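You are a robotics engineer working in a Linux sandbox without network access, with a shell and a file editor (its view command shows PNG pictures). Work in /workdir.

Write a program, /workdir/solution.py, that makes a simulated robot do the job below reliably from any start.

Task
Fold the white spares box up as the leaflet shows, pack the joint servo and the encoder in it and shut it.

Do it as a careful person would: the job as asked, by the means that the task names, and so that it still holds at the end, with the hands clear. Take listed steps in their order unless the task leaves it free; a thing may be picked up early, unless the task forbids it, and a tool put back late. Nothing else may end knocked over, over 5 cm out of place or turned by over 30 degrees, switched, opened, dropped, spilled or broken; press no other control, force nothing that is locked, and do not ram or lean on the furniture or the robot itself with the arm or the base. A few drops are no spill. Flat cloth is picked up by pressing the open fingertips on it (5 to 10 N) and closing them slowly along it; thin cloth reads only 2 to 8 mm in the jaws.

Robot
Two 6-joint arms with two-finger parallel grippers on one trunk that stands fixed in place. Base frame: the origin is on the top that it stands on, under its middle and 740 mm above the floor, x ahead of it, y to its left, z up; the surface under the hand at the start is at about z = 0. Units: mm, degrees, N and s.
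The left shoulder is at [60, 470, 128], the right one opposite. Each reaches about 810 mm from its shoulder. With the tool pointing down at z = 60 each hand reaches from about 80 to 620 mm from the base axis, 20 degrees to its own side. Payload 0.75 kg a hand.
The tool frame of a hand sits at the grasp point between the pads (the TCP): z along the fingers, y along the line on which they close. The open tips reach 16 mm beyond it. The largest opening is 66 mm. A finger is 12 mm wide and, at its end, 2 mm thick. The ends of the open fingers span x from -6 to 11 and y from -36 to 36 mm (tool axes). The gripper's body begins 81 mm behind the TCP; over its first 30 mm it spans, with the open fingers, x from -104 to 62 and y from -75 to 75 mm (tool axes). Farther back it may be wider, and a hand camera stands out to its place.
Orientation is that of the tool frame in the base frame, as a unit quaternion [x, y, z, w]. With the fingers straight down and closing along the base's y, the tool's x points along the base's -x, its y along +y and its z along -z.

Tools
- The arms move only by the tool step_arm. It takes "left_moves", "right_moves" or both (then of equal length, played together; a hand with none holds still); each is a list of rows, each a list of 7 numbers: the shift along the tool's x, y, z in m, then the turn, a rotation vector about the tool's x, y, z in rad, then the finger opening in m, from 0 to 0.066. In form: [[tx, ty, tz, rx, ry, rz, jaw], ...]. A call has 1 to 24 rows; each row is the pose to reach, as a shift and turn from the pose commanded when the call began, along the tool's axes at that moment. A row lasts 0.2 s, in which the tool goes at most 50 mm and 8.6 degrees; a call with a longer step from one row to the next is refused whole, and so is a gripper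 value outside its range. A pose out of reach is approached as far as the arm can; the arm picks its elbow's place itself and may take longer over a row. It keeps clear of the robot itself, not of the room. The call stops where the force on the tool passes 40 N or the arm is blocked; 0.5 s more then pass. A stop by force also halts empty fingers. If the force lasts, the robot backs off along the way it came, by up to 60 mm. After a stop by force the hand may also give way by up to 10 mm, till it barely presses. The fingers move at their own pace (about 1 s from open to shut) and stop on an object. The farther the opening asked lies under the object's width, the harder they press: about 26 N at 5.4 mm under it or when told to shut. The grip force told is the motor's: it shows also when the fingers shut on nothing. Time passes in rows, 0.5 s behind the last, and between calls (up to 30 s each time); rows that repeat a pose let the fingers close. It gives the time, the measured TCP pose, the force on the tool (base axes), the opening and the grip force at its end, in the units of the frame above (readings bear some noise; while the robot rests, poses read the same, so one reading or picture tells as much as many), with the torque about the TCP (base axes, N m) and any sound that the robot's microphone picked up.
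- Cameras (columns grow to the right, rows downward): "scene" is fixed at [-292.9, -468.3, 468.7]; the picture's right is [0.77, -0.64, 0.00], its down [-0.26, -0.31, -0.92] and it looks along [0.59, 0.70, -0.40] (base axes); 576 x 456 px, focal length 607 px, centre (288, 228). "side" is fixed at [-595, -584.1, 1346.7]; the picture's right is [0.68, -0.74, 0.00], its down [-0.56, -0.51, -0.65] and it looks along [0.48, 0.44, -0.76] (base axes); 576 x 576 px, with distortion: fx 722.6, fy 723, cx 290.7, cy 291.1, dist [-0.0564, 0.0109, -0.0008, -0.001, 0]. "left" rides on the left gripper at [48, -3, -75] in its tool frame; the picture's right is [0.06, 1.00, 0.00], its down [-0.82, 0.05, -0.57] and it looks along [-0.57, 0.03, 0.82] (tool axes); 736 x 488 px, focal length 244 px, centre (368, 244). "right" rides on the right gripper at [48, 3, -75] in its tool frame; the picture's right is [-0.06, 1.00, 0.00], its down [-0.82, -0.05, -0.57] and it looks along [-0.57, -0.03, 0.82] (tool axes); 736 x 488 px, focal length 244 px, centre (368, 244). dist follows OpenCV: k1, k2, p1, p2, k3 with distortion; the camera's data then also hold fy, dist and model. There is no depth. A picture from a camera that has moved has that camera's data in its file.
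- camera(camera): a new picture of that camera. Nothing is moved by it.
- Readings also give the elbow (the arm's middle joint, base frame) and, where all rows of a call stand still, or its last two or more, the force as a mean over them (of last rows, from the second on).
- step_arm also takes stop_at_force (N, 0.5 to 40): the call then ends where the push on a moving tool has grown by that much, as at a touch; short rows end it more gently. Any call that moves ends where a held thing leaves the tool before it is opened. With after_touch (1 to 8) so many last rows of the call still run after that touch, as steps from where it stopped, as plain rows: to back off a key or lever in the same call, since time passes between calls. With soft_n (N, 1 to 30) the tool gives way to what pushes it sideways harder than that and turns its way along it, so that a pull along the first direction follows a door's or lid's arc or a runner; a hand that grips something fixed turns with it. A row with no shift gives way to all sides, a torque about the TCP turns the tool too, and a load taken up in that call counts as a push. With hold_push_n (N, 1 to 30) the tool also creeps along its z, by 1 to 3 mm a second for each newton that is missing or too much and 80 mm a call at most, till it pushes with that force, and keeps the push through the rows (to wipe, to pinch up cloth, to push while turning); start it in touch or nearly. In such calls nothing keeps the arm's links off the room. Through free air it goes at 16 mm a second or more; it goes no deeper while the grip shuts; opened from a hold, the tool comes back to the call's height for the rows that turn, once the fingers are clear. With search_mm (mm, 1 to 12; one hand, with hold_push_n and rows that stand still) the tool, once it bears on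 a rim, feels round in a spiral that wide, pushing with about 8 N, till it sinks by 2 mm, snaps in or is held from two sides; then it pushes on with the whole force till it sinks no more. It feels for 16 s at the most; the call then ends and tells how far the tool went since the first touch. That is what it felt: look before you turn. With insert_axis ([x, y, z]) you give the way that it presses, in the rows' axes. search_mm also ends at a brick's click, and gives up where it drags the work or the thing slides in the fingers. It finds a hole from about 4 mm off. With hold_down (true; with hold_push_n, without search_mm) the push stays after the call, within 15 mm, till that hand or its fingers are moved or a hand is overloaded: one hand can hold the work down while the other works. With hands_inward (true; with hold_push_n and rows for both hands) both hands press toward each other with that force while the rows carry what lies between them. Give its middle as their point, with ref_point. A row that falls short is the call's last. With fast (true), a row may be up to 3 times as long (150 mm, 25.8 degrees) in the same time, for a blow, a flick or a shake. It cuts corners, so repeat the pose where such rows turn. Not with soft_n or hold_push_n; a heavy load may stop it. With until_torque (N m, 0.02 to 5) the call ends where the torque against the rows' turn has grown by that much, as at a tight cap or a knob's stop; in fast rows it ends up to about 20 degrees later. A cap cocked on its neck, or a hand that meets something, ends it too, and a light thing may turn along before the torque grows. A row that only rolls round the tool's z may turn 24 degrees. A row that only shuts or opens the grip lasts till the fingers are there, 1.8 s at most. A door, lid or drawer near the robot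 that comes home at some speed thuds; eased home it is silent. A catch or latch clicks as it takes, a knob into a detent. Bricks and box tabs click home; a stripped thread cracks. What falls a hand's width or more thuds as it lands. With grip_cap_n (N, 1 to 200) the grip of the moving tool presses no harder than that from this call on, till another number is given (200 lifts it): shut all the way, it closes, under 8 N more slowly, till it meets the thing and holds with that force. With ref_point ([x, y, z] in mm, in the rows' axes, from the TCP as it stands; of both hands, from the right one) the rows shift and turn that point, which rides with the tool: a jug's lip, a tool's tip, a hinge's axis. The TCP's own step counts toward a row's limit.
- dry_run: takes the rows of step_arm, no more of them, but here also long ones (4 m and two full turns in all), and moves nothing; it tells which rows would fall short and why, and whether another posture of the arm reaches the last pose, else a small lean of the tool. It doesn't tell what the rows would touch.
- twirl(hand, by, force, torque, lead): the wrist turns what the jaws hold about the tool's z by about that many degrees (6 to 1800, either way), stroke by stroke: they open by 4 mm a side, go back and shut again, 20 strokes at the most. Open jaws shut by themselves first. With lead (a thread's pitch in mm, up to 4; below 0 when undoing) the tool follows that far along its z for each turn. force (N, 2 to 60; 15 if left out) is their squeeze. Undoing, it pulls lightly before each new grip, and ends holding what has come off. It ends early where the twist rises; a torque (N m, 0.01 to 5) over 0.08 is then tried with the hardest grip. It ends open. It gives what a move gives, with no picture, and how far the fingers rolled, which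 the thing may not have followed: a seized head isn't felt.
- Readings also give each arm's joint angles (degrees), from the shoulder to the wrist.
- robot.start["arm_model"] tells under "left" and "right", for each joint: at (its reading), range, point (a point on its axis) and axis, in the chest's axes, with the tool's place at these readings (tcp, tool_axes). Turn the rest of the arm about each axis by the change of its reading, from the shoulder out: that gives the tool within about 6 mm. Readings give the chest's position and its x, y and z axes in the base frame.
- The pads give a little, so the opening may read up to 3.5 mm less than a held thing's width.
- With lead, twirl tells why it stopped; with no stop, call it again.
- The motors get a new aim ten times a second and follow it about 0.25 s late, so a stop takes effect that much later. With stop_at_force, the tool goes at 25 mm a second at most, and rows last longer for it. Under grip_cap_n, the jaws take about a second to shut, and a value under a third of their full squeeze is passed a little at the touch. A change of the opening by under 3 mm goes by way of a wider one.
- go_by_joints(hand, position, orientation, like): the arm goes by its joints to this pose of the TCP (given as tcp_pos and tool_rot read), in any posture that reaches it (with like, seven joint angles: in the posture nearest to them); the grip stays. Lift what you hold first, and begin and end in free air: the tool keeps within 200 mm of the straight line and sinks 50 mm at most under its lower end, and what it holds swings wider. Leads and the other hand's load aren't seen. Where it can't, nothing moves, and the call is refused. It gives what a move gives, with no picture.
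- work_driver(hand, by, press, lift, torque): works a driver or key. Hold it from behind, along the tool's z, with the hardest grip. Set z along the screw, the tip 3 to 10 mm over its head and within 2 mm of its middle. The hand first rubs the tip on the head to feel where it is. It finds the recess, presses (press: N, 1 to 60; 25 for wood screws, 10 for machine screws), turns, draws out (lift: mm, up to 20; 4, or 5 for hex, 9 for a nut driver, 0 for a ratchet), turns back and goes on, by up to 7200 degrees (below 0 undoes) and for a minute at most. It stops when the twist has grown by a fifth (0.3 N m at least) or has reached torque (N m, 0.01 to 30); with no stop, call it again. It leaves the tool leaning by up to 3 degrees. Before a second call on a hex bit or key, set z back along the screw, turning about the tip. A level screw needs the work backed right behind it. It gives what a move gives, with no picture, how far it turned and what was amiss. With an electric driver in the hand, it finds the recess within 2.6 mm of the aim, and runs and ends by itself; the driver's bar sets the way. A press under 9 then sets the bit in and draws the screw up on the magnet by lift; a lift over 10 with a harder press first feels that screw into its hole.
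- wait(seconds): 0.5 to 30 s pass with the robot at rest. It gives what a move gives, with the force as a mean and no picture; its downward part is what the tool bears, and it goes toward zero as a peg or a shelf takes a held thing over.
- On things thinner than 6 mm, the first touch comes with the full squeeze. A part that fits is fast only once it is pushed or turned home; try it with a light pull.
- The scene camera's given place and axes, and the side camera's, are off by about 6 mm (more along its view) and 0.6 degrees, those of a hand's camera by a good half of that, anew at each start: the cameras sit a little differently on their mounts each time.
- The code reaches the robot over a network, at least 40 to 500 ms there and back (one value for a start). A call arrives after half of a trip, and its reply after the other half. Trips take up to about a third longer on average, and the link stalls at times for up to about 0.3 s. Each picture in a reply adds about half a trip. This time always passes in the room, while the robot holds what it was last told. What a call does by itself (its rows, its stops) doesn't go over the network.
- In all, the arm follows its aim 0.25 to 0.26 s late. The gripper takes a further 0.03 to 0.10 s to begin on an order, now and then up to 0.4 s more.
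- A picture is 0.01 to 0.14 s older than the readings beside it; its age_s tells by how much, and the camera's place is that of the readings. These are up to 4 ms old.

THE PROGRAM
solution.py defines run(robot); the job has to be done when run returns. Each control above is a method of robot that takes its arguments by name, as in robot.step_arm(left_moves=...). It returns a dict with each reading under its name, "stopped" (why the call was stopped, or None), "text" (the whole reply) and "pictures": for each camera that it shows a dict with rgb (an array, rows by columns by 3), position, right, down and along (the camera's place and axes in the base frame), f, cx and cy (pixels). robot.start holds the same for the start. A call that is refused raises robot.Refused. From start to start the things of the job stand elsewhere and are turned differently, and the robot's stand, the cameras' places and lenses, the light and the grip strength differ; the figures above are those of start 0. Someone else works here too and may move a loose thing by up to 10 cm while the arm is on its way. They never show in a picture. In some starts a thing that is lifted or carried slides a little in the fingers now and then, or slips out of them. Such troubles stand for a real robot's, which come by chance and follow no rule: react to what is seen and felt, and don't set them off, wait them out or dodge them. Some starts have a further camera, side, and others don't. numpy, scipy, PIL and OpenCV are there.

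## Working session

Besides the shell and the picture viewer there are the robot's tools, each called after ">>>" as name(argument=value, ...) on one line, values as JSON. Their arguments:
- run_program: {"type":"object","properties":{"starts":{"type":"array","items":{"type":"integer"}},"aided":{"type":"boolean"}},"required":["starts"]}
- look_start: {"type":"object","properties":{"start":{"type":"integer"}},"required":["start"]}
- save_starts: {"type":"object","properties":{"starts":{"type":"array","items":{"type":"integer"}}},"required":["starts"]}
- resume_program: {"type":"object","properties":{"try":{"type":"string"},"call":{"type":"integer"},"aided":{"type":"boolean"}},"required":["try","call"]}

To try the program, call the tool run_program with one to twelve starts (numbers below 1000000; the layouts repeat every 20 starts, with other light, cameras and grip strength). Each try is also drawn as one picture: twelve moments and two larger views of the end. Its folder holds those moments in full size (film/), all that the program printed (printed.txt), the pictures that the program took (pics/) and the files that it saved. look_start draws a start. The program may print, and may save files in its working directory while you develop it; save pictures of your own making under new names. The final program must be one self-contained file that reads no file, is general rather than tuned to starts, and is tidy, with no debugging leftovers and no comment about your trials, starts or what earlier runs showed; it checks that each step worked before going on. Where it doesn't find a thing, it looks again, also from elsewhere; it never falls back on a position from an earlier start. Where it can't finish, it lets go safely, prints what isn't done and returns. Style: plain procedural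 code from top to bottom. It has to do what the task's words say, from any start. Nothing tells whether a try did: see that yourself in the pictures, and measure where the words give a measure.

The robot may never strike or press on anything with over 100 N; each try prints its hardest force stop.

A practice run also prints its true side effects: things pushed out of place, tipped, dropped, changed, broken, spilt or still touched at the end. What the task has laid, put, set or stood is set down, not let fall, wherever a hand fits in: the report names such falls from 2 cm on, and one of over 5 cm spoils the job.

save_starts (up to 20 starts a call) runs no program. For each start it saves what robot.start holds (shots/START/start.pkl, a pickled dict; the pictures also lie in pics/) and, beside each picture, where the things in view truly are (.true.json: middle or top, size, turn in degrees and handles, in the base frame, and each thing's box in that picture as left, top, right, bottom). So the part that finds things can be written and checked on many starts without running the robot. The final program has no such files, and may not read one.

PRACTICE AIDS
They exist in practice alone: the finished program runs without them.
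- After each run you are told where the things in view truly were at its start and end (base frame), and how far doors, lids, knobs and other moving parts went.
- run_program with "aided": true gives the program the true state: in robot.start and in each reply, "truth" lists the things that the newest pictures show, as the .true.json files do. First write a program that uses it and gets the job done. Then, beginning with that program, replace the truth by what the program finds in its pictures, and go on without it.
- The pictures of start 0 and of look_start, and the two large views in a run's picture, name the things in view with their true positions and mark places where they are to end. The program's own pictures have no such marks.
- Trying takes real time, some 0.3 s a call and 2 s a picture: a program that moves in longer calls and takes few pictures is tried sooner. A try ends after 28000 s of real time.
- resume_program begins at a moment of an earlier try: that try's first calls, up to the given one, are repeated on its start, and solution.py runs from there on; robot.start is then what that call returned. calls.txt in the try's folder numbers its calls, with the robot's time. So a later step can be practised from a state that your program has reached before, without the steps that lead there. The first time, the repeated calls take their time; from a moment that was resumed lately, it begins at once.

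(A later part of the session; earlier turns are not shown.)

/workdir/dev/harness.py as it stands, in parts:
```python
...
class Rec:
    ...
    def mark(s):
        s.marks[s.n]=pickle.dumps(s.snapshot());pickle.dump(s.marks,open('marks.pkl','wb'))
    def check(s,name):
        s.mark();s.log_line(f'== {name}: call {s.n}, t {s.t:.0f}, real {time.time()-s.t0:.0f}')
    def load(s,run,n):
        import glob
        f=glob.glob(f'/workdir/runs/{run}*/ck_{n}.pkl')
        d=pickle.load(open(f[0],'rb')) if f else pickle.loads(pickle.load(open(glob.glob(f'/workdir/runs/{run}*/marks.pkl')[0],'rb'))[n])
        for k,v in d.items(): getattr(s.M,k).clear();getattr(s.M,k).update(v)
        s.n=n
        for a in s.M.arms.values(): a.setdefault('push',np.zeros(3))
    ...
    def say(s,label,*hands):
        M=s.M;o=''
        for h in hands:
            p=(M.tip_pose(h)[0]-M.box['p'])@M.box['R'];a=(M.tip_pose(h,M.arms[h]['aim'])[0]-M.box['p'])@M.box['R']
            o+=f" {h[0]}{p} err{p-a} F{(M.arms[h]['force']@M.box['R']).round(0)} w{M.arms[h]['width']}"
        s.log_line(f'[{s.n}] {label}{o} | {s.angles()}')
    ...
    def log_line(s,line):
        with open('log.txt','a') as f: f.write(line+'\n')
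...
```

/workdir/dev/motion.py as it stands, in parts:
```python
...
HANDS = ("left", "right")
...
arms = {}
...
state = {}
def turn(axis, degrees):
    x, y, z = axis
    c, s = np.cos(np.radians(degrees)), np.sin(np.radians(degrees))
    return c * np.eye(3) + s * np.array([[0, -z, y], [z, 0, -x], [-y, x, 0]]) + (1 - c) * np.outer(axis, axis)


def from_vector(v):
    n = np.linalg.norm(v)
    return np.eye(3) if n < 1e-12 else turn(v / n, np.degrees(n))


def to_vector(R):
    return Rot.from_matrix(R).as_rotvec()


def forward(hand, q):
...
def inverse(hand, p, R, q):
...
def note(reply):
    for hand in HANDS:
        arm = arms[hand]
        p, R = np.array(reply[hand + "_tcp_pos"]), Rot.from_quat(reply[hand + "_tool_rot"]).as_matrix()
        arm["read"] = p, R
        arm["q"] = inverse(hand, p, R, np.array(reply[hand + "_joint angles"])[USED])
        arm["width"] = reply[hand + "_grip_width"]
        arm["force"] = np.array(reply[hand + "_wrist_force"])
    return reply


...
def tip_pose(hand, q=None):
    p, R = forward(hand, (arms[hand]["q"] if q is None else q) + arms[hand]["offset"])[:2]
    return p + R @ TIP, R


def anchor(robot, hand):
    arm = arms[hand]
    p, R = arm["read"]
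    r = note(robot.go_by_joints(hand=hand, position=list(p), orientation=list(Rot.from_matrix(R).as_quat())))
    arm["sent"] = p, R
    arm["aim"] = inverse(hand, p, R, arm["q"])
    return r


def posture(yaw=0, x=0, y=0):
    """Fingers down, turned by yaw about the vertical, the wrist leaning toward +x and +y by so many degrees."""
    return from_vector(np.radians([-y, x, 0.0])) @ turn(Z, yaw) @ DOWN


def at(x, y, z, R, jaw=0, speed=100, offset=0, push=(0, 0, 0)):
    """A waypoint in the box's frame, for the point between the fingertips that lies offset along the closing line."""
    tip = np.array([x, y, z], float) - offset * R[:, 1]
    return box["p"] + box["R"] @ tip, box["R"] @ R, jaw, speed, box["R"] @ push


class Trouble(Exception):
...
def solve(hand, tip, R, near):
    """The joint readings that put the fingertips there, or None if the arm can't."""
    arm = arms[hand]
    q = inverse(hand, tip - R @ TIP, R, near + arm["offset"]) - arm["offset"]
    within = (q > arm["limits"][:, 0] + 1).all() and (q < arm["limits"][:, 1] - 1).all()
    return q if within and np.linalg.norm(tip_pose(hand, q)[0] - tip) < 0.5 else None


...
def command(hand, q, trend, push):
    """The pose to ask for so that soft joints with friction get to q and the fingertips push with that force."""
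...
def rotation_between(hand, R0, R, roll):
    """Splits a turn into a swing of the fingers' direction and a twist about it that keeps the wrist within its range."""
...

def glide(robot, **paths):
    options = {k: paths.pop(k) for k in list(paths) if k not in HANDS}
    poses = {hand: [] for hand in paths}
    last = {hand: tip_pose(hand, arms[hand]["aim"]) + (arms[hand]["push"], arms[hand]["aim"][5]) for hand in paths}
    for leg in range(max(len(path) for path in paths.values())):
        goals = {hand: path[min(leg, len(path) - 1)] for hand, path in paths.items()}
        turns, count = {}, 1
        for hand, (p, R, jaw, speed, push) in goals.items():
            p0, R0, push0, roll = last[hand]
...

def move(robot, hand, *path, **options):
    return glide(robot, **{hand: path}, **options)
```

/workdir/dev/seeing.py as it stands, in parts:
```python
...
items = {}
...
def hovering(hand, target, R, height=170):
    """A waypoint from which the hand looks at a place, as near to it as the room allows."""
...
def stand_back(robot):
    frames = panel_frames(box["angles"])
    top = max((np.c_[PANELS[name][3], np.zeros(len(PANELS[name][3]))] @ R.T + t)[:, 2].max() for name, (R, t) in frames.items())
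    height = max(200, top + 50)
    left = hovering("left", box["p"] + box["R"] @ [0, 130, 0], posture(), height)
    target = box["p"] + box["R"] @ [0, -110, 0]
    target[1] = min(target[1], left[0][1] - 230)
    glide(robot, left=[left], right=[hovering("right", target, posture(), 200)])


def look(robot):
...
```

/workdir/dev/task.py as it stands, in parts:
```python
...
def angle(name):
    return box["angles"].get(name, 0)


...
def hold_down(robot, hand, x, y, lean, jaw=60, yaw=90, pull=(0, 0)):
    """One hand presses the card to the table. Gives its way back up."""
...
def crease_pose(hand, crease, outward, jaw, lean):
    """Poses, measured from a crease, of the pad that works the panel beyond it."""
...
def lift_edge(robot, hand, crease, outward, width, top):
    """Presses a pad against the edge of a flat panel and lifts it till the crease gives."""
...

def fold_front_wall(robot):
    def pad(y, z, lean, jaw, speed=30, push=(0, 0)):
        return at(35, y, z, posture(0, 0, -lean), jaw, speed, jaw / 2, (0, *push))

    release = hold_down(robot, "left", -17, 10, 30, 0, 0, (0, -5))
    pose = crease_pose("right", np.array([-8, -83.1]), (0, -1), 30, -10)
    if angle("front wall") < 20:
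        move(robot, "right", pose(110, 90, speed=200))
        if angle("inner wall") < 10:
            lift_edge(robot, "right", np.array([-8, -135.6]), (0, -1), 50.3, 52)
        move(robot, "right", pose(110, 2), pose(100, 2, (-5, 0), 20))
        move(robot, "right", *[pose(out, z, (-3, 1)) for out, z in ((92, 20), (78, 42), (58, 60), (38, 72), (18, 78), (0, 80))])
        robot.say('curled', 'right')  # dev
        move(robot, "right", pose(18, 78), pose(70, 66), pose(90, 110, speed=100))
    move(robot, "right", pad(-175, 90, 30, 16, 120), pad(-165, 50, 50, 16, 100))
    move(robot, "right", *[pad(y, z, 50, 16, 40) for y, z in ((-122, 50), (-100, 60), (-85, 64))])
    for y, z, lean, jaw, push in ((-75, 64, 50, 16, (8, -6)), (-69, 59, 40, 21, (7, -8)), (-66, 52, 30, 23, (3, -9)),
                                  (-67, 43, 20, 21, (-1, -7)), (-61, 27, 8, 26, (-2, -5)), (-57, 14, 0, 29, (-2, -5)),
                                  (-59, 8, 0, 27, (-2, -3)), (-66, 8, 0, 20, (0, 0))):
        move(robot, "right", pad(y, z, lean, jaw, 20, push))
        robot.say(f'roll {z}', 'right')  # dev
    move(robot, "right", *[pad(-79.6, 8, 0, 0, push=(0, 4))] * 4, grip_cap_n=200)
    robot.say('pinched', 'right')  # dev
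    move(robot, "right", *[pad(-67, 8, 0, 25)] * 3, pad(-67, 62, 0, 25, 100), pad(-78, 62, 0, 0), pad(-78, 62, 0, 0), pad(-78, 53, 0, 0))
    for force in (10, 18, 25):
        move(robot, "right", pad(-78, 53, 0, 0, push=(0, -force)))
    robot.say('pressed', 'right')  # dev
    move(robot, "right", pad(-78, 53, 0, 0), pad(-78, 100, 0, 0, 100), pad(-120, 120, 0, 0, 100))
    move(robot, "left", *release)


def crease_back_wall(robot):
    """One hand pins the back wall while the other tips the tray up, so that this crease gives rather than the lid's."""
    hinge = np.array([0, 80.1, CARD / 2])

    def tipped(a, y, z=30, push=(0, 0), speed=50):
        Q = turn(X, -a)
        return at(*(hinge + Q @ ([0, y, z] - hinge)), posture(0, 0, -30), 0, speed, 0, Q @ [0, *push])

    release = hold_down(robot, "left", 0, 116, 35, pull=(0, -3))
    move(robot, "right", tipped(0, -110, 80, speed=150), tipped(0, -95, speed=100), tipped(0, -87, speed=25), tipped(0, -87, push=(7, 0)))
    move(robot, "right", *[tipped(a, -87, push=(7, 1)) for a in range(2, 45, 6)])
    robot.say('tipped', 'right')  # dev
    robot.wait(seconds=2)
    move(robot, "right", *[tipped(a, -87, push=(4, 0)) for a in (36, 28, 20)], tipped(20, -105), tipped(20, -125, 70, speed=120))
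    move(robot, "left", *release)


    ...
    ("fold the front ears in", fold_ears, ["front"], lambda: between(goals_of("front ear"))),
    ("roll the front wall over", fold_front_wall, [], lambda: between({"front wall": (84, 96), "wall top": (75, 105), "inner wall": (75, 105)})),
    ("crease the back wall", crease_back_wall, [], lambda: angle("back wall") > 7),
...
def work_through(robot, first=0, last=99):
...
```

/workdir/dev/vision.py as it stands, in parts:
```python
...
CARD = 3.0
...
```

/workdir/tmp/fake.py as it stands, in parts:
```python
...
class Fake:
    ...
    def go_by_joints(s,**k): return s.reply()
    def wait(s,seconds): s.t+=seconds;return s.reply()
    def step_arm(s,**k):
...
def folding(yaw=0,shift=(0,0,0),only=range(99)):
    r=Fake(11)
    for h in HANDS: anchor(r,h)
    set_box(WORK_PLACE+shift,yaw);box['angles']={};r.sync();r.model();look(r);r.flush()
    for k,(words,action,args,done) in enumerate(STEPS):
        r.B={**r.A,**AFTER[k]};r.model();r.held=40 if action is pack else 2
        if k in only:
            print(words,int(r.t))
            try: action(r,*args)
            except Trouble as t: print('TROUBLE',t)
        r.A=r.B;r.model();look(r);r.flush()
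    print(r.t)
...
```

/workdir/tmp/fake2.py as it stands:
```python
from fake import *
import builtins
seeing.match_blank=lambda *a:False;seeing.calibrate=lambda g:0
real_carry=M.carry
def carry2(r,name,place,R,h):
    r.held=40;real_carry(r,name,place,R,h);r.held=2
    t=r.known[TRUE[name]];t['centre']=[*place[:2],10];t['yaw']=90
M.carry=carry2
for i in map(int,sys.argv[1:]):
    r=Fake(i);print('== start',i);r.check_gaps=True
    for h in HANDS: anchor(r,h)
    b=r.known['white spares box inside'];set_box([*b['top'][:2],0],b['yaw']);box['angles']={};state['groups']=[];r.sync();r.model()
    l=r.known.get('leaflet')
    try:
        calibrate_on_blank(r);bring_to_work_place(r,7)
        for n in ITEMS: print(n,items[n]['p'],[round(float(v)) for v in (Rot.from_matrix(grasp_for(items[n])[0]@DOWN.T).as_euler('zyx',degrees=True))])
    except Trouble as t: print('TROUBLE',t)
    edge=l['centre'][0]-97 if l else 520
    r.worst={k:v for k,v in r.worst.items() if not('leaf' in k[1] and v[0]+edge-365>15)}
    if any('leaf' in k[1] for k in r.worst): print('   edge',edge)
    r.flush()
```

```bash
cd /workdir
for d in runs/059_start{9,6,4}; do echo "#### $d"; sed -n '/== roll the front/,/== crease/p' $d/log.txt | sed 's/  */ /g' | cut -c1-150 | head -32; done
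```

```text
#### runs/059_start9
== roll the front wall over: call 174, t 400, real 773
[181] lifted r[ -5.7 -127.1 42.7] err[2.3 6.6 0.2] F[ -1. -11. 0.] w66.1 | IW=47 WT=13
[184] curled r[ -7.6 -63.5 87.6] err[0.4 4.9 5. ] F[2. 5. 3.] w30.3 | FW=67
[188] roll 64 r[ 35.4 -81. 55.5] err[ 0.4 -0.9 -2.3] F[ -2. -10. 2.] w15.8 | WT=10 RFE=94 IW=33 FW=91 LFE=94
[189] roll 59 r[ 35.3 -77.4 51.9] err[ 0.3 -0.4 -0.4] F[ -0. -10. 8.] w20.6 | WT=34 RFE=105 IW=41 LFE=105
[190] roll 52 r[ 32.6 -75.3 42.8] err[-2.4 0.7 -3.5] F[2. 0. 5.] w24.2 | WT=73 RFE=90 FW=84 LFE=90
 slip stopped in row 4 (right hand): the held 
[192] roll 43 r[ 32.6 -76.1 39.4] err[-2.4 0.8 -0. ] F[1. 6. 0.] w22.1 | WT=75 IW=58
[193] roll 27 r[ 35.5 -74.4 34.7] err[ 0.5 -0.5 9.5] F[-2. -4. 0.] w27.1 | box[208 39 2 0] WT=73 IW=62
[194] roll 14 r[ 36. -72.7 21.7] err[ 1. -1.2 7.7] F[0. 0. 2.] w29.5 | WT=85 FW=88
 slip stopped in row 4 (right hand): the held 
[196] roll 8 r[ 36.3 -74. 18. ] err[ 1.3 -1.5 10. ] F[-4. -9. 1.] w28.0 | box[208 37 1 0] WT=90
[197] roll 8 r[ 38.8 -72.8 18.2] err[ 3.8 3.2 10.2] F[ 0. -1. -1.] w20.9 | box[209 41 3 0] IW=66 WT=94
[198] pinched r[ 37.7 -74.8 19.9] err[ 2.7 4.8 11.9] F[ 3. 4. -2.] w17.1 | IW=81 WT=84
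[202] pressed r[ 34.8 -78.9 51.8] err[-0.2 -0.9 -1.2] F[ 1. 2. 18.] w0.0 | box[208 37 2 0] IW=53 WT=69 FW=46
[207] look | box[208 39 2 0] IW=40 WT=52 FW=50
== roll the front wall over: call 207, t 468, real 920
[211] roll 64 r[ 31.7 -75.6 65.4] err[-3.3 4.6 7.5] F[-1. -2. 1.] w16.5 | box[204 47 2 0] IW=44 WT=60
[212] roll 59 r[ 31.3 -73.4 56.8] err[-3.7 3.7 4.5] F[-2. -3. 4.] w20.3 | IW=52 WT=70 FW=45
[213] roll 52 r[ 32.4 -71.8 55.4] err[-2.6 4.2 9.1] F[-2. -3. 6.] w22.0 | LFE=87
[214] roll 43 r[ 32.8 -73.4 52. ] err[-2.2 3.4 12.6] F[-3. -2. 10.] w20.1 | RFE=88 FW=42
[215] roll 27 r[ 35. -70.6 48.8] err[-0. 3.2 23.6] F[ -7. -12. 14.] w26.7 | box[206 50 2 0] IW=46 WT=78 FW=36
[216] roll 14 r[ 36.9 -67.3 45. ] err[ 1.9 4.2 31. ] F[-5. -7. 22.] w30.4 | box[208 54 2 1] IW=40 WT=86 FW=32
[217] roll 8 r[ 37.3 -67.3 44.1] err[ 2.3 5.2 36.1] F[-4. -6. 29.] w29.2 | IW=30 WT=96 FW=30
[218] roll 8 r[ 38.6 -68. 43.2] err[ 3.6 8. 35.2] F[ -6. -11. 17.] w22.1 | box[209 59 3 1] IW=33 WT=94 FW=28
[219] pinched r[ 39. -68.6 42.3] err[ 4. 11. 34.3] F[ 1. 3. 18.] w18.9 | box[209 61 3 1] RFE=86 IW=37 WT=91 FW=23
[223] pressed r[ 35.6 -79.9 49.2] err[ 0.6 -1.9 -3.8] F[ 1. 1. 14.] w2.4 | box[205 96 3 0] IW=48 RFE=82 WT=42 FW=-0 RS=88
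 slip stopped in row 13 (right hand): the held
[229] look | box[211 87 1 0] IW=30 WT=26 RFE=84 FW=26
[237] look | 
spots {'left': array([ 0, 200]), 'right': array([ 0, -20])}
[239] dragged l[ 1.8 189.3 16.7] err[ 1.8 -10.7 12.7] F[-0. 3. 2.] w0.0 r[ -3.4 -19.2 3. ] err[-3.4 0.8 -1. ] F[1. 4. 5.] w0.1 | box[206 47 0 0] FW=22
#### runs/059_start6
== roll the front wall over: call 174, t 399, real 776
[181] lifted r[ -6.6 -126.3 42.6] err[1.4 7.4 0.1] F[ 2. -4. 3.] w66.0 | IW=46 WT=13 FW=2
[184] curled r[ -5.4 -66.9 86.8] err[2.6 1.5 4.2] F[2. 2. 3.] w30.4 | IW=44 WT=11 FW=69
[188] roll 64 r[ 34.6 -81.8 55. ] err[-0.4 -1.7 -2.9] F[ 1. -8. 3.] w16.4 | RFE=94 IW=33 FW=91 LFE=94
[189] roll 59 r[ 34.6 -78.4 51.1] err[-0.4 -1.4 -1.2] F[ 0. -5. 7.] w22.2 | WT=34 RFE=102 IW=41 LFE=102
[190] roll 52 r[ 34.9 -75.7 44.5] err[-0.1 0.2 -1.7] F[-1. -4. 6.] w24.5 | RFE=91 WT=66 IW=42 LFE=91
[191] roll 43 r[ 35.2 -77.7 37.5] err[ 0.2 -0.8 -1.9] F[-0. -2. 2.] w22.5 | RFE=90 WT=96 FW=88 IW=41 LFE=90
[192] roll 27 r[ 34.6 -75.1 23.7] err[-0.4 -1.2 -1.5] F[-0. 5. 3.] w26.5 | IW=56
[193] roll 14 r[ 34.8 -74.3 11.7] err[-0.2 -2.8 -2.3] F[-2. -1. 1.] w29.9 | IW=62
[194] roll 8 r[ 34.9 -72. 8.5] err[-0.1 0.5 0.5] F[3. 9. 4.] w27.9 | 
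[195] roll 8 r[ 33.6 -73.6 9.2] err[-1.4 2.4 1.2] F[ 5. 13. 4.] w22.9 | box[202 40 1 0] IW=70 WT=91
[196] pinched r[ 33.4 -78.8 10.7] err[-1.6 0.8 2.7] F[-2. -5. -0.] w12.4 | IW=104 WT=70
[200] pressed r[ 35.4 -78.6 53.2] err[ 0.4 -0.6 0.2] F[ 3. 9. 32.] w0.0 | IW=106 FW=90
[205] look | 
== roll the front wall over: call 205, t 462, real 913
[209] roll 64 r[ 31.6 -79.1 55.2] err[-3.4 1.1 -2.7] F[-1. -2. 1.] w16.4 | 
[210] roll 59 r[ 30.4 -78.5 44.6] err[-4.6 -1.4 -7.7] F[-2. -3. 1.] w20.7 | 
[211] roll 52 r[ 30.4 -79.9 36.5] err[-4.6 -4. -9.7] F[-1. -2. 1.] w22.9 | 
[212] roll 43 r[ 32.9 -81.6 30.9] err[-2.1 -4.8 -8.5] F[-0. 3. 2.] w21.5 | 
[213] roll 27 r[ 34.2 -81.4 18. ] err[-0.8 -7.5 -7.2] F[-1. -2. 0.] w25.8 | 
[214] roll 14 r[ 35.1 -78.5 6.9] err[ 0.1 -7. -7.1] F[1. 1. 0.] w28.6 | 
[215] roll 8 r[ 35.3 -79. 2.6] err[ 0.3 -6.5 -5.4] F[-1. -2. -2.] w26.8 | 
[216] roll 8 r[ 35.4 -76.4 5.5] err[ 0.4 -0.4 -2.5] F[ 3. 6. -1.] w20.1 | 
[217] pinched r[ 35.7 -79.8 5.6] err[ 0.7 -0.2 -2.4] F[ 5. 12. 0.] w8.4 | IW=110
 [220] heard click, click
[221] pressed r[ 34.8 -79.7 51.7] err[-0.2 -1.7 -1.3] F[-0. 3. 24.] w0.0 | WT=83 IW=96
[226] look | 
== crease the back wall: call 226, t 502, real 993
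#### runs/059_start4
== roll the front wall over: call 187, t 435, real 825
[194] lifted r[ -7. -125.6 42.5] err[ 1. 8.1 -0. ] F[-1. -6. 1.] w66.3 | IW=49 WT=13 FW=2
[197] curled r[ -7.8 -64.6 86.7] err[0.2 3.7 4.1] F[2. 4. 3.] w30.0 | IW=38 WT=9 FW=76
[201] roll 64 r[ 34. -82. 55.7] err[-1. -1.9 -2.2] F[ -0. -11. 5.] w15.5 | WT=13 RFE=107 IW=31 FW=91 LFE=107
[202] roll 59 r[ 34. -78. 51.] err[-1. -1. -1.2] F[-2. -9. 4.] w21.7 | WT=44 IW=37
[203] roll 52 r[ 34.2 -76.2 43.6] err[-0.8 -0.3 -2.7] F[-1. -3. 4.] w23.7 | RFE=90 WT=78 LFE=90
[204] roll 43 r[ 34.3 -77.5 38.6] err[-0.7 -0.6 -0.8] F[1. 1. 5.] w21.9 | WT=97 FW=89 IW=42
[205] roll 27 r[ 34.1 -75.4 23.3] err[-0.9 -1.5 -1.9] F[-0. 3. 2.] w26.7 | IW=58
[206] roll 14 r[ 34.9 -73.5 10.9] err[-0.1 -2. -3.1] F[-1. -1. -0.] w30.1 | IW=62
[207] roll 8 r[ 34.6 -72.1 8.3] err[-0.4 0.4 0.3] F[1. 7. 3.] w28.1 | 
[208] roll 8 r[ 34.2 -73.1 8.9] err[-0.8 2.9 0.9] F[ 1. 8. -0.] w22.7 | IW=73 WT=90
[209] pinched r[ 34.1 -79.7 10.5] err[-0.9 -0.1 2.5] F[-0. -2. -5.] w8.5 | IW=109 WT=71
 [210] heard click, click
[213] pressed r[ 35. -78. 52.2] err[ 0. 0. -0.8] F[ 0. 2. 25.] w0.0 | WT=95 IW=84
[218] look | 
== crease the back wall: call 218, t 500, real 965
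```

```bash
cd /workdir
python - <<'E'
s=open('dev/motion.py').read()
a=s.index('def glide');b=s.index('def move(')
s=s[:a]+'''def row_poses(paths):
    """Cuts paths of waypoints (tip, turn, jaw, speed, push), played together, into poses a row apart."""
    poses = {hand: [] for hand in paths}
    last = {hand: tip_pose(hand, arms[hand]["aim"]) + (arms[hand]["push"], arms[hand]["aim"][5]) for hand in paths}
    for leg in range(max(len(path) for path in paths.values())):
        goals = {hand: path[min(leg, len(path) - 1)] for hand, path in paths.items()}
        turns, count = {}, 1
        for hand, (p, R, jaw, speed, push) in goals.items():
            p0, R0, push0, roll = last[hand]
            swing, twist, _ = turns[hand] = rotation_between(hand, R0, R, roll)
            count = max(count, np.linalg.norm(p - p0) / (0.2 * speed), np.linalg.norm(push - push0) / 5,
                        np.hypot(np.degrees(np.linalg.norm(swing)), twist) / 7)
        count = int(np.ceil(count - 0.01))
        for hand, (p, R, jaw, _, push) in goals.items():
            (p0, R0, push0, _), (swing, twist, roll) = last[hand], turns[hand]
            for s in np.arange(1, count + 1) / count:
                between = from_vector(s * swing) @ R0 @ turn(Z, s * twist)
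                poses[hand].append((p0 + s * (p - p0), between, jaw, push0 + s * (push - push0)))
            last[hand] = p, R, push, roll
    return poses


def glide(robot, **paths):
    """Leads one hand or both along their paths. A hand without one keeps its place and its push."""
    options = {k: paths.pop(k) for k in list(paths) if k not in HANDS}
    plans = {}
    for hand, poses in row_poses(paths).items():
        q, trend, plans[hand] = arms[hand]["aim"], np.zeros(6), []
        for tip, R, jaw, push in poses + poses[-1:]:
            before, q = q, solve(hand, tip, R, q)
            if q is None:
                raise Trouble(f"the {hand} hand can't reach {tip.round()}")
            trend = np.clip(trend + (q - before) / 0.15, -1, 1)
            plans[hand].append(dict(sent=command(hand, q, trend, push), aim=q, jaw=jaw, push=push))
        plans[hand].append(dict(plans[hand][-1], sent=command(hand, q, 0, push)))
    done, total = 0, len(plans[hand])
    while done < total:
        count = -(-(total - done) // -(-(total - done) // 24))
        before = {hand: dict(arms[hand]) for hand in HANDS}
        rows = {}
        for hand, plan in plans.items():
            p0, R0 = arms[hand]["sent"]
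            rows[hand + "_moves"] = [[*map(float, (row["sent"][0] - p0) @ R0 / 1000), *map(float, to_vector(R0.T @ row["sent"][1])),
                                      float(row["jaw"]) / 1000] for row in plan[done:done + count]]
        try:
            reply = note(robot.step_arm(**rows, **options))
        except robot.Refused as refusal:
            raise Trouble(refusal)
        hitch = " ".join(str(value) for key, value in reply.items() if (key == "stopped" or "out of reach" in key) and value)
        if not hitch:
            for hand, plan in plans.items():
                arms[hand].update(plan[done + count - 1])
            done += count
            continue
        # A stop makes both arms take the place where they were as their command.
        robot.log_line('   hitch ' + hitch[:200])  # dev
        state["adrift"] = True
        slip = re.match(r"stopped in row (\\d+).*held thing left", hitch)
        row = max(0, int(slip[1]) - 3) if slip else 0
        for hand in HANDS:
            if slip and hand in plans and row:
                place = forward(hand, plans[hand][done + row - 1]["aim"])[:2]
            else:
                place = (arms[hand] if hand in plans and not slip else before[hand])["read"]
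            plans.setdefault(hand, [{key: before[hand][key] for key in ("sent", "aim", "jaw", "push")}] * total)
            arms[hand].update(sent=place, aim=arms[hand]["q"], push=np.zeros(3))
        if not slip:
            raise Trouble(hitch)
        done += row + 1
    robot.mark()  # dev


'''+s[b:]
s=s.replace('''        arm["force"] = np.array(reply[hand + "_wrist_force"])
    return reply''','''        arm["force"] = np.array(reply[hand + "_wrist_force"])  # dev
    state["clicked"] = state.get("clicked") or "click" in str(reply.get("heard"))
    return reply''')
a=s.index('def anchor');b=s.index('def posture')
s=s[:a]+'''def anchor(robot):
    """Rows count from the commanded pose, which no reading tells. This sets it to a known one."""
    for hand in HANDS:
        arm = arms[hand]
        q = arm["aim"] if "aim" in arm else arm["q"]
        p, R = arm["read"]
        try:
            note(robot.go_by_joints(hand=hand, position=p.tolist(), orientation=Rot.from_matrix(R).as_quat().tolist()))
        except robot.Refused as refusal:
            print(f"the {hand} hand stays as it is:", refusal)
        else:
            arm["sent"] = p, R
        arm["aim"] = inverse(hand, p, R, q)
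    state["adrift"] = False


'''+s[b:]
s=s.replace("    return glide(robot, **{hand: path}, **options)","    glide(robot, **{hand: path}, **options)\n\n\ndef pause(robot, seconds):\n    note(robot.wait(seconds=seconds))")
open('dev/motion.py','w').write(s)

s=open('dev/seeing.py').read()
s=s.replace('''    glide(robot, left=[left], right=[hovering("right", target, posture(), 200)])
''','''    paths = dict(left=[left], right=[hovering("right", target, posture(), 200)])
    glide(robot, **paths)
    if state.get("adrift"):
        anchor(robot)
        glide(robot, **paths)
''')
open('dev/seeing.py','w').write(s)

s=open('dev/task.py').read()
import re
s=re.sub(r'robot\.wait\(seconds=(.*)\)',r'pause(robot, \1)',s)
s=s.replace('''    for hand in HANDS:
        anchor(robot, hand)
''','    anchor(robot)\n')
a=s.index('def fold_front_wall');b=s.index('def crease_back_wall')
s=s[:a]+'''def fold_front_wall(robot):
    hinge = np.array([0, -83.1, CARD / 2])

    def pad(y, z, lean, jaw, speed=30, push=(0, 0), wall=90):
        """The place of the inner fingertip, for the wall upright or, turned with it, at another angle."""
        Q = turn(X, 90 - wall)
        return at(*(hinge + Q @ ([35, y, z] - hinge)), Q @ posture(0, 0, -lean), jaw, speed, jaw / 2, (0, *push))

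    release = hold_down(robot, "left", -17, 10, 30, 0, 0, (0, -5))
    pose = crease_pose("right", np.array([-8, -83.1]), (0, -1), 30, -10)
    wall = angle("front wall")
    if wall < 20:
        move(robot, "right", pose(110, 90, speed=200))
        if angle("inner wall") < 10:
            lift_edge(robot, "right", np.array([-8, -135.6]), (0, -1), 50.3, 52)
        move(robot, "right", pose(110, 2), pose(100, 2, (-5, 0), 20))
        move(robot, "right", *[pose(out, z, (-3, 1)) for out, z in ((92, 20), (78, 42), (58, 60), (38, 72), (18, 78), (0, 80))])
        robot.say('curled', 'right')  # dev
        move(robot, "right", pose(18, 78), pose(70, 66), pose(90, 110, speed=100))
    rolling = [(-75, 64, 50, 16, (8, -6)), (-69, 59, 40, 22, (7, -8)), (-66.5, 52, 30, 22, (4, -9)), (-66, 43, 20, 22, (0, -7)),
               (-60, 27, 8, 27, (-1, -5)), (-58, 14, 0, 27, (-1, -4)), (-58, 7, 0, 27, (-1, -2))]
    if angle("wall top") < 30:
        move(robot, "right", pad(-175, 90, 30, 16, 120), pad(-165, 50, 50, 16, 100))
        move(robot, "right", *[pad(y, z, 50, 16, 40) for y, z in ((-122, 50), (-100, 60), (-85, 64))])
    else:
        wall = np.clip(wall, 45, 90)
        move(robot, "right", pad(-70, 125, 10, 40, 150, wall=wall), pad(-58, 75, 20, 40, 100, wall=wall), pad(-54, 55, 20, 40, wall=wall))
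        move(robot, "right", *[pad(-54 + 6 * s, 55 + 4 * s, 20 + 10 * s, 40, 40, wall=wall + s * (90 - wall)) for s in np.linspace(0, 1, 5)])
        robot.say('hooked', 'right')  # dev
        rolling = [(-66, 58, 30, 22, (4, -3))] + rolling[2:]
    for y, z, lean, jaw, push in rolling:
        move(robot, "right", pad(y, z, lean, jaw, 20, push))
        robot.say(f'roll {z}', 'right')  # dev
    state["clicked"] = False
    for z in (6.5, 5, 8, 5):
        move(robot, "right", pad(-58, z, 0, 27, 100), pad(-66, z, 0, 20, 20))
        move(robot, "right", *[pad(-79.6, z, 0, 0, push=(0, 2))] * 4, grip_cap_n=200)
        robot.say('pinched', 'right')  # dev
        closed = arms["right"]["width"] < 9.8
        move(robot, "right", *[pad(-62 + 4 * (not closed), z, 0, 27)] * 3)
        if closed:
            move(robot, "right", pad(-66, 62, 0, 27, 100), pad(-78, 62, 0, 0), pad(-78, 62, 0, 0), pad(-78, 53, 0, 0))
            for force in (10, 18, 24):
                move(robot, "right", pad(-78, 53, 0, 0, push=(0, -force)))
            robot.say('pressed', 'right')  # dev
            move(robot, "right", pad(-78, 53, 0, 0), pad(-78, 64, 0, 0), pad(-66, 64, 0, 27), pad(-66, 64, 0, 27))
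            if state["clicked"]:
                break
    state["latched"] = state["clicked"] or closed and state.get("pressed home")
    state["pressed home"] = closed
    move(robot, "right", pad(-60, 70, 0, 30, 100), pad(-100, 130, 0, 30, 100))
    move(robot, "left", *release)


'''+s[b:]
s=s.replace('''lambda: between({"front wall": (84, 96), "wall top": (75, 105), "inner wall": (75, 105)})''','''lambda: state.get("latched") and angle("front wall") > 80''')
open('dev/task.py','w').write(s)
for f in ('tmp/fake.py','tmp/fake2.py'):
    s=open(f).read().replace("for h in HANDS: anchor(r,h)","anchor(r)");open(f,'w').write(s)
E
cat > solution.py <<'E'
import sys; sys.path.insert(0,'/workdir/dev')
import task as M
from task import *
from harness import Rec
def run(robot):
    robot=Rec(robot,M); robot.load('059_start9',205); state['adrift']=True
    try:
        look(robot)
        work_through(robot,4,5)
    except Trouble as t: print('TROUBLE',t)
    robot.check('end')
E
python tmp/fake.py 4
```

```text
roll the front wall over 7
     ('fold_front_wall:284', 'hands') rail-rail 8
     ('fold_front_wall:288', 'hands') rail-rail 8
     ('fold_front_wall:289', 'hands') rail-rail 8
     ('fold_front_wall:292', 'hands') rail-rail 9
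     ('fold_front_wall:294', 'hands') rail-rail 8
     ('fold_front_wall:296', 'hands') rail-rail 15
     ('fold_front_wall:298', 'hands') rail-rail 15
131.10000000000005
```

>>> resume_program(try="059_start9", call=205, aided=true)

```text
start 9: the program ran to its end; ended at 515 s after 28 calls; force stops 0; side effects: none; picture: runs/060_start9/film.png
truly, at the start (base frame, mm): white spares box middle [249.0, -55.0, 2.0], turned 5.0 degrees; joint servo middle [93.0, -165.0, 10.0], turned -79.0 degrees; white spares box inside top [249.0, -53.0, 3.0], turned 5.0 degrees; encoder middle [81.0, -291.0, 10.0], turned 38.0 degrees; blue banana plug middle [367.0, -443.0, 6.0], turned -96.0 degrees; yellow banana plug middle [322.0, -443.0, 6.0], turned -93.0 degrees; blue banana plug middle [407.0, -443.0, 6.0], turned -80.0 degrees; yellow banana plug middle [282.0, -443.0, 6.0], turned -70.0 degrees; blue patch lead middle [387.0, -342.0, 3.0]; yellow patch lead middle [302.0, -341.0, 3.0]; red banana plug middle [237.0, -443.0, 6.0], turned -100.0 degrees; red banana plug middle [197.0, -443.0, 6.0], turned -100.0 degrees; red patch lead middle [217.0, -341.0, 3.0]; signal trainer middle [282.0, -648.0, 33.0], turned -90.0 degrees; wiring chart middle [541.0, -648.0, 133.0], turned -90.0 degrees; white spares box inner wall middle [262.0, -216.0, 2.0], turned to 0.0 degrees (shut 90.0, open 0.0)
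truly, at the end (base frame, mm): white spares box middle [208.0, 36.0, 2.0], turned 2.0 degrees; joint servo middle [33.0, -200.0, 10.0], turned -90.0 degrees; white spares box inside top [208.0, 38.0, 3.0], turned 2.0 degrees; encoder middle [81.0, -291.0, 10.0], turned 38.0 degrees; white spares box wall top middle [211.0, -42.0, 51.0], turned to 90.7 degrees (shut 90.0, open 0.0); white spares box front wall middle [212.0, -46.0, 26.0], turned to 89.4 degrees (shut 90.0, open 0.0); white spares box inner wall middle [211.0, -39.0, 26.0], turned to 88.4 degrees (shut 90.0, open 0.0); white spares box right front ear middle [258.0, -40.0, 26.0], turned to 89.6 degrees (shut 90.0, open 0.0); white spares box left front ear middle [164.0, -44.0, 26.0], turned to 89.6 degrees (shut 90.0, open 0.0); white spares box right back ear middle [253.0, 119.0, 26.0], turned to 85.0 degrees (shut 90.0, open 0.0); white spares box left back ear middle [156.0, 114.0, 26.0], turned to 84.9 degrees (shut 90.0, open 0.0); white spares box back wall middle [204.0, 142.0, 2.0], turned to 0.0 degrees (shut 90.0, open 0.0); white spares box lid middle [199.0, 243.0, 2.0], turned to -0.0 degrees (shut 90.0, open 0.0); white spares box right side middle [284.0, 39.0, 26.0], turned to 90.5 degrees (shut 90.0, open 0.0); white spares box left side middle [132.0, 33.0, 26.0], turned to 90.2 degrees (shut 90.0, open 0.0); white spares box right lid wing middle [290.0, 250.0, 2.0], turned to 0.2 degrees (shut 90.0, open 0.0)
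truly, parts that move: white spares box inner wall turns from 90 (shut) to 0 (open) degrees: 0 at the start, -0.1 to 109.2 on the way, 88.4 at the end; white spares box lid flap turns from 90 (shut) to 0 (open) degrees: 0 at the start, 0 to 0.2 on the way, 0.2 at the end; white spares box wall top turns from 90 (shut) to 0 (open) degrees: -0 at the start, -1.4 to 96.6 on the way, 90.7 at the end; white spares box front wall turns from 90 (shut) to 0 (open) degrees: -0 at the start, -0.1 to 91.3 on the way, 89.4 at the end; white spares box lid turns from 90 (shut) to 0 (open) degrees: 0 at the start, -0.3 to 0.5 on the way, -0 at the end; white spares box right lid wing turns from 90 (shut) to 0 (open) degrees: 0 at the start, 0 to 0.3 on the way, 0.2 at the end; white spares box left lid wing turns from 90 (shut) to 0 (open) degrees: 0 at the start, 0 to 0.2 on the way, 0.2 at the end; white spares box back wall turns from 90 (shut) to 0 (open) degrees: -0 at the start, -0.1 to 0.4 on the way, 0 at the end
```

```bash
cd /workdir; sed 's/  */ /g' runs/060*/log.txt | cut -c1-220
```

```text
[211] look | box[207 37 2 0] servo[ 33 -200 10 -90 0] coder[ 81 -291 10 38 0] IW=37 WT=54 FW=50 RFE=89 LFE=89 RBE=85 LBE=85 RS=91 LS=90
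== roll the front wall over: call 211, t 470, real 9
[214] hooked r[ 36.3 -67.3 48.7] err[ 1.3 -2. -0.3] F[-0. -1. -1.] w40.5 | FW=90
[215] roll 58 r[ 34.2 -76.4 47. ] err[-0.8 -0.8 -5.5] F[ 1. -1. 1.] w18.5 | WT=69 RFE=92 IW=42 LFE=91
[216] roll 52 r[ 33.3 -78.3 40.2] err[-1.7 -2.3 -6.3] F[2. 1. 4.] w22.3 | RFE=90 WT=81 FW=85 IW=46 LFE=89
[217] roll 43 r[ 33.5 -77.8 36.3] err[-1.5 -1.5 -2.9] F[-0. 2. 3.] w22.6 | WT=85 FW=87 IW=57
[218] roll 27 r[ 34.7 -75.6 20.4] err[-0.3 -2.2 -4.7] F[-2. -2. -1.] w27.4 | FW=89 WT=96 IW=59
[219] roll 14 r[ 34.2 -73. 12.2] err[-0.8 -1.5 -1.8] F[-0. 0. 2.] w26.8 | IW=62
[220] roll 7 r[ 34.4 -72.3 7.4] err[-0.6 -0.8 0.4] F[-2. -1. 1.] w26.9 | 
[222] pinched r[ 34.3 -79.7 8.8] err[-0.7 -0.1 2.3] F[3. 5. 4.] w8.4 | IW=109 WT=71
 [225] heard click, click
[227] pressed r[ 36. -79.2 51.6] err[ 1. -1.2 -1.4] F[ 3. 5. 25.] w0.1 | WT=90 IW=89
[233] look | 
== end: call 233, t 514, real 90
```

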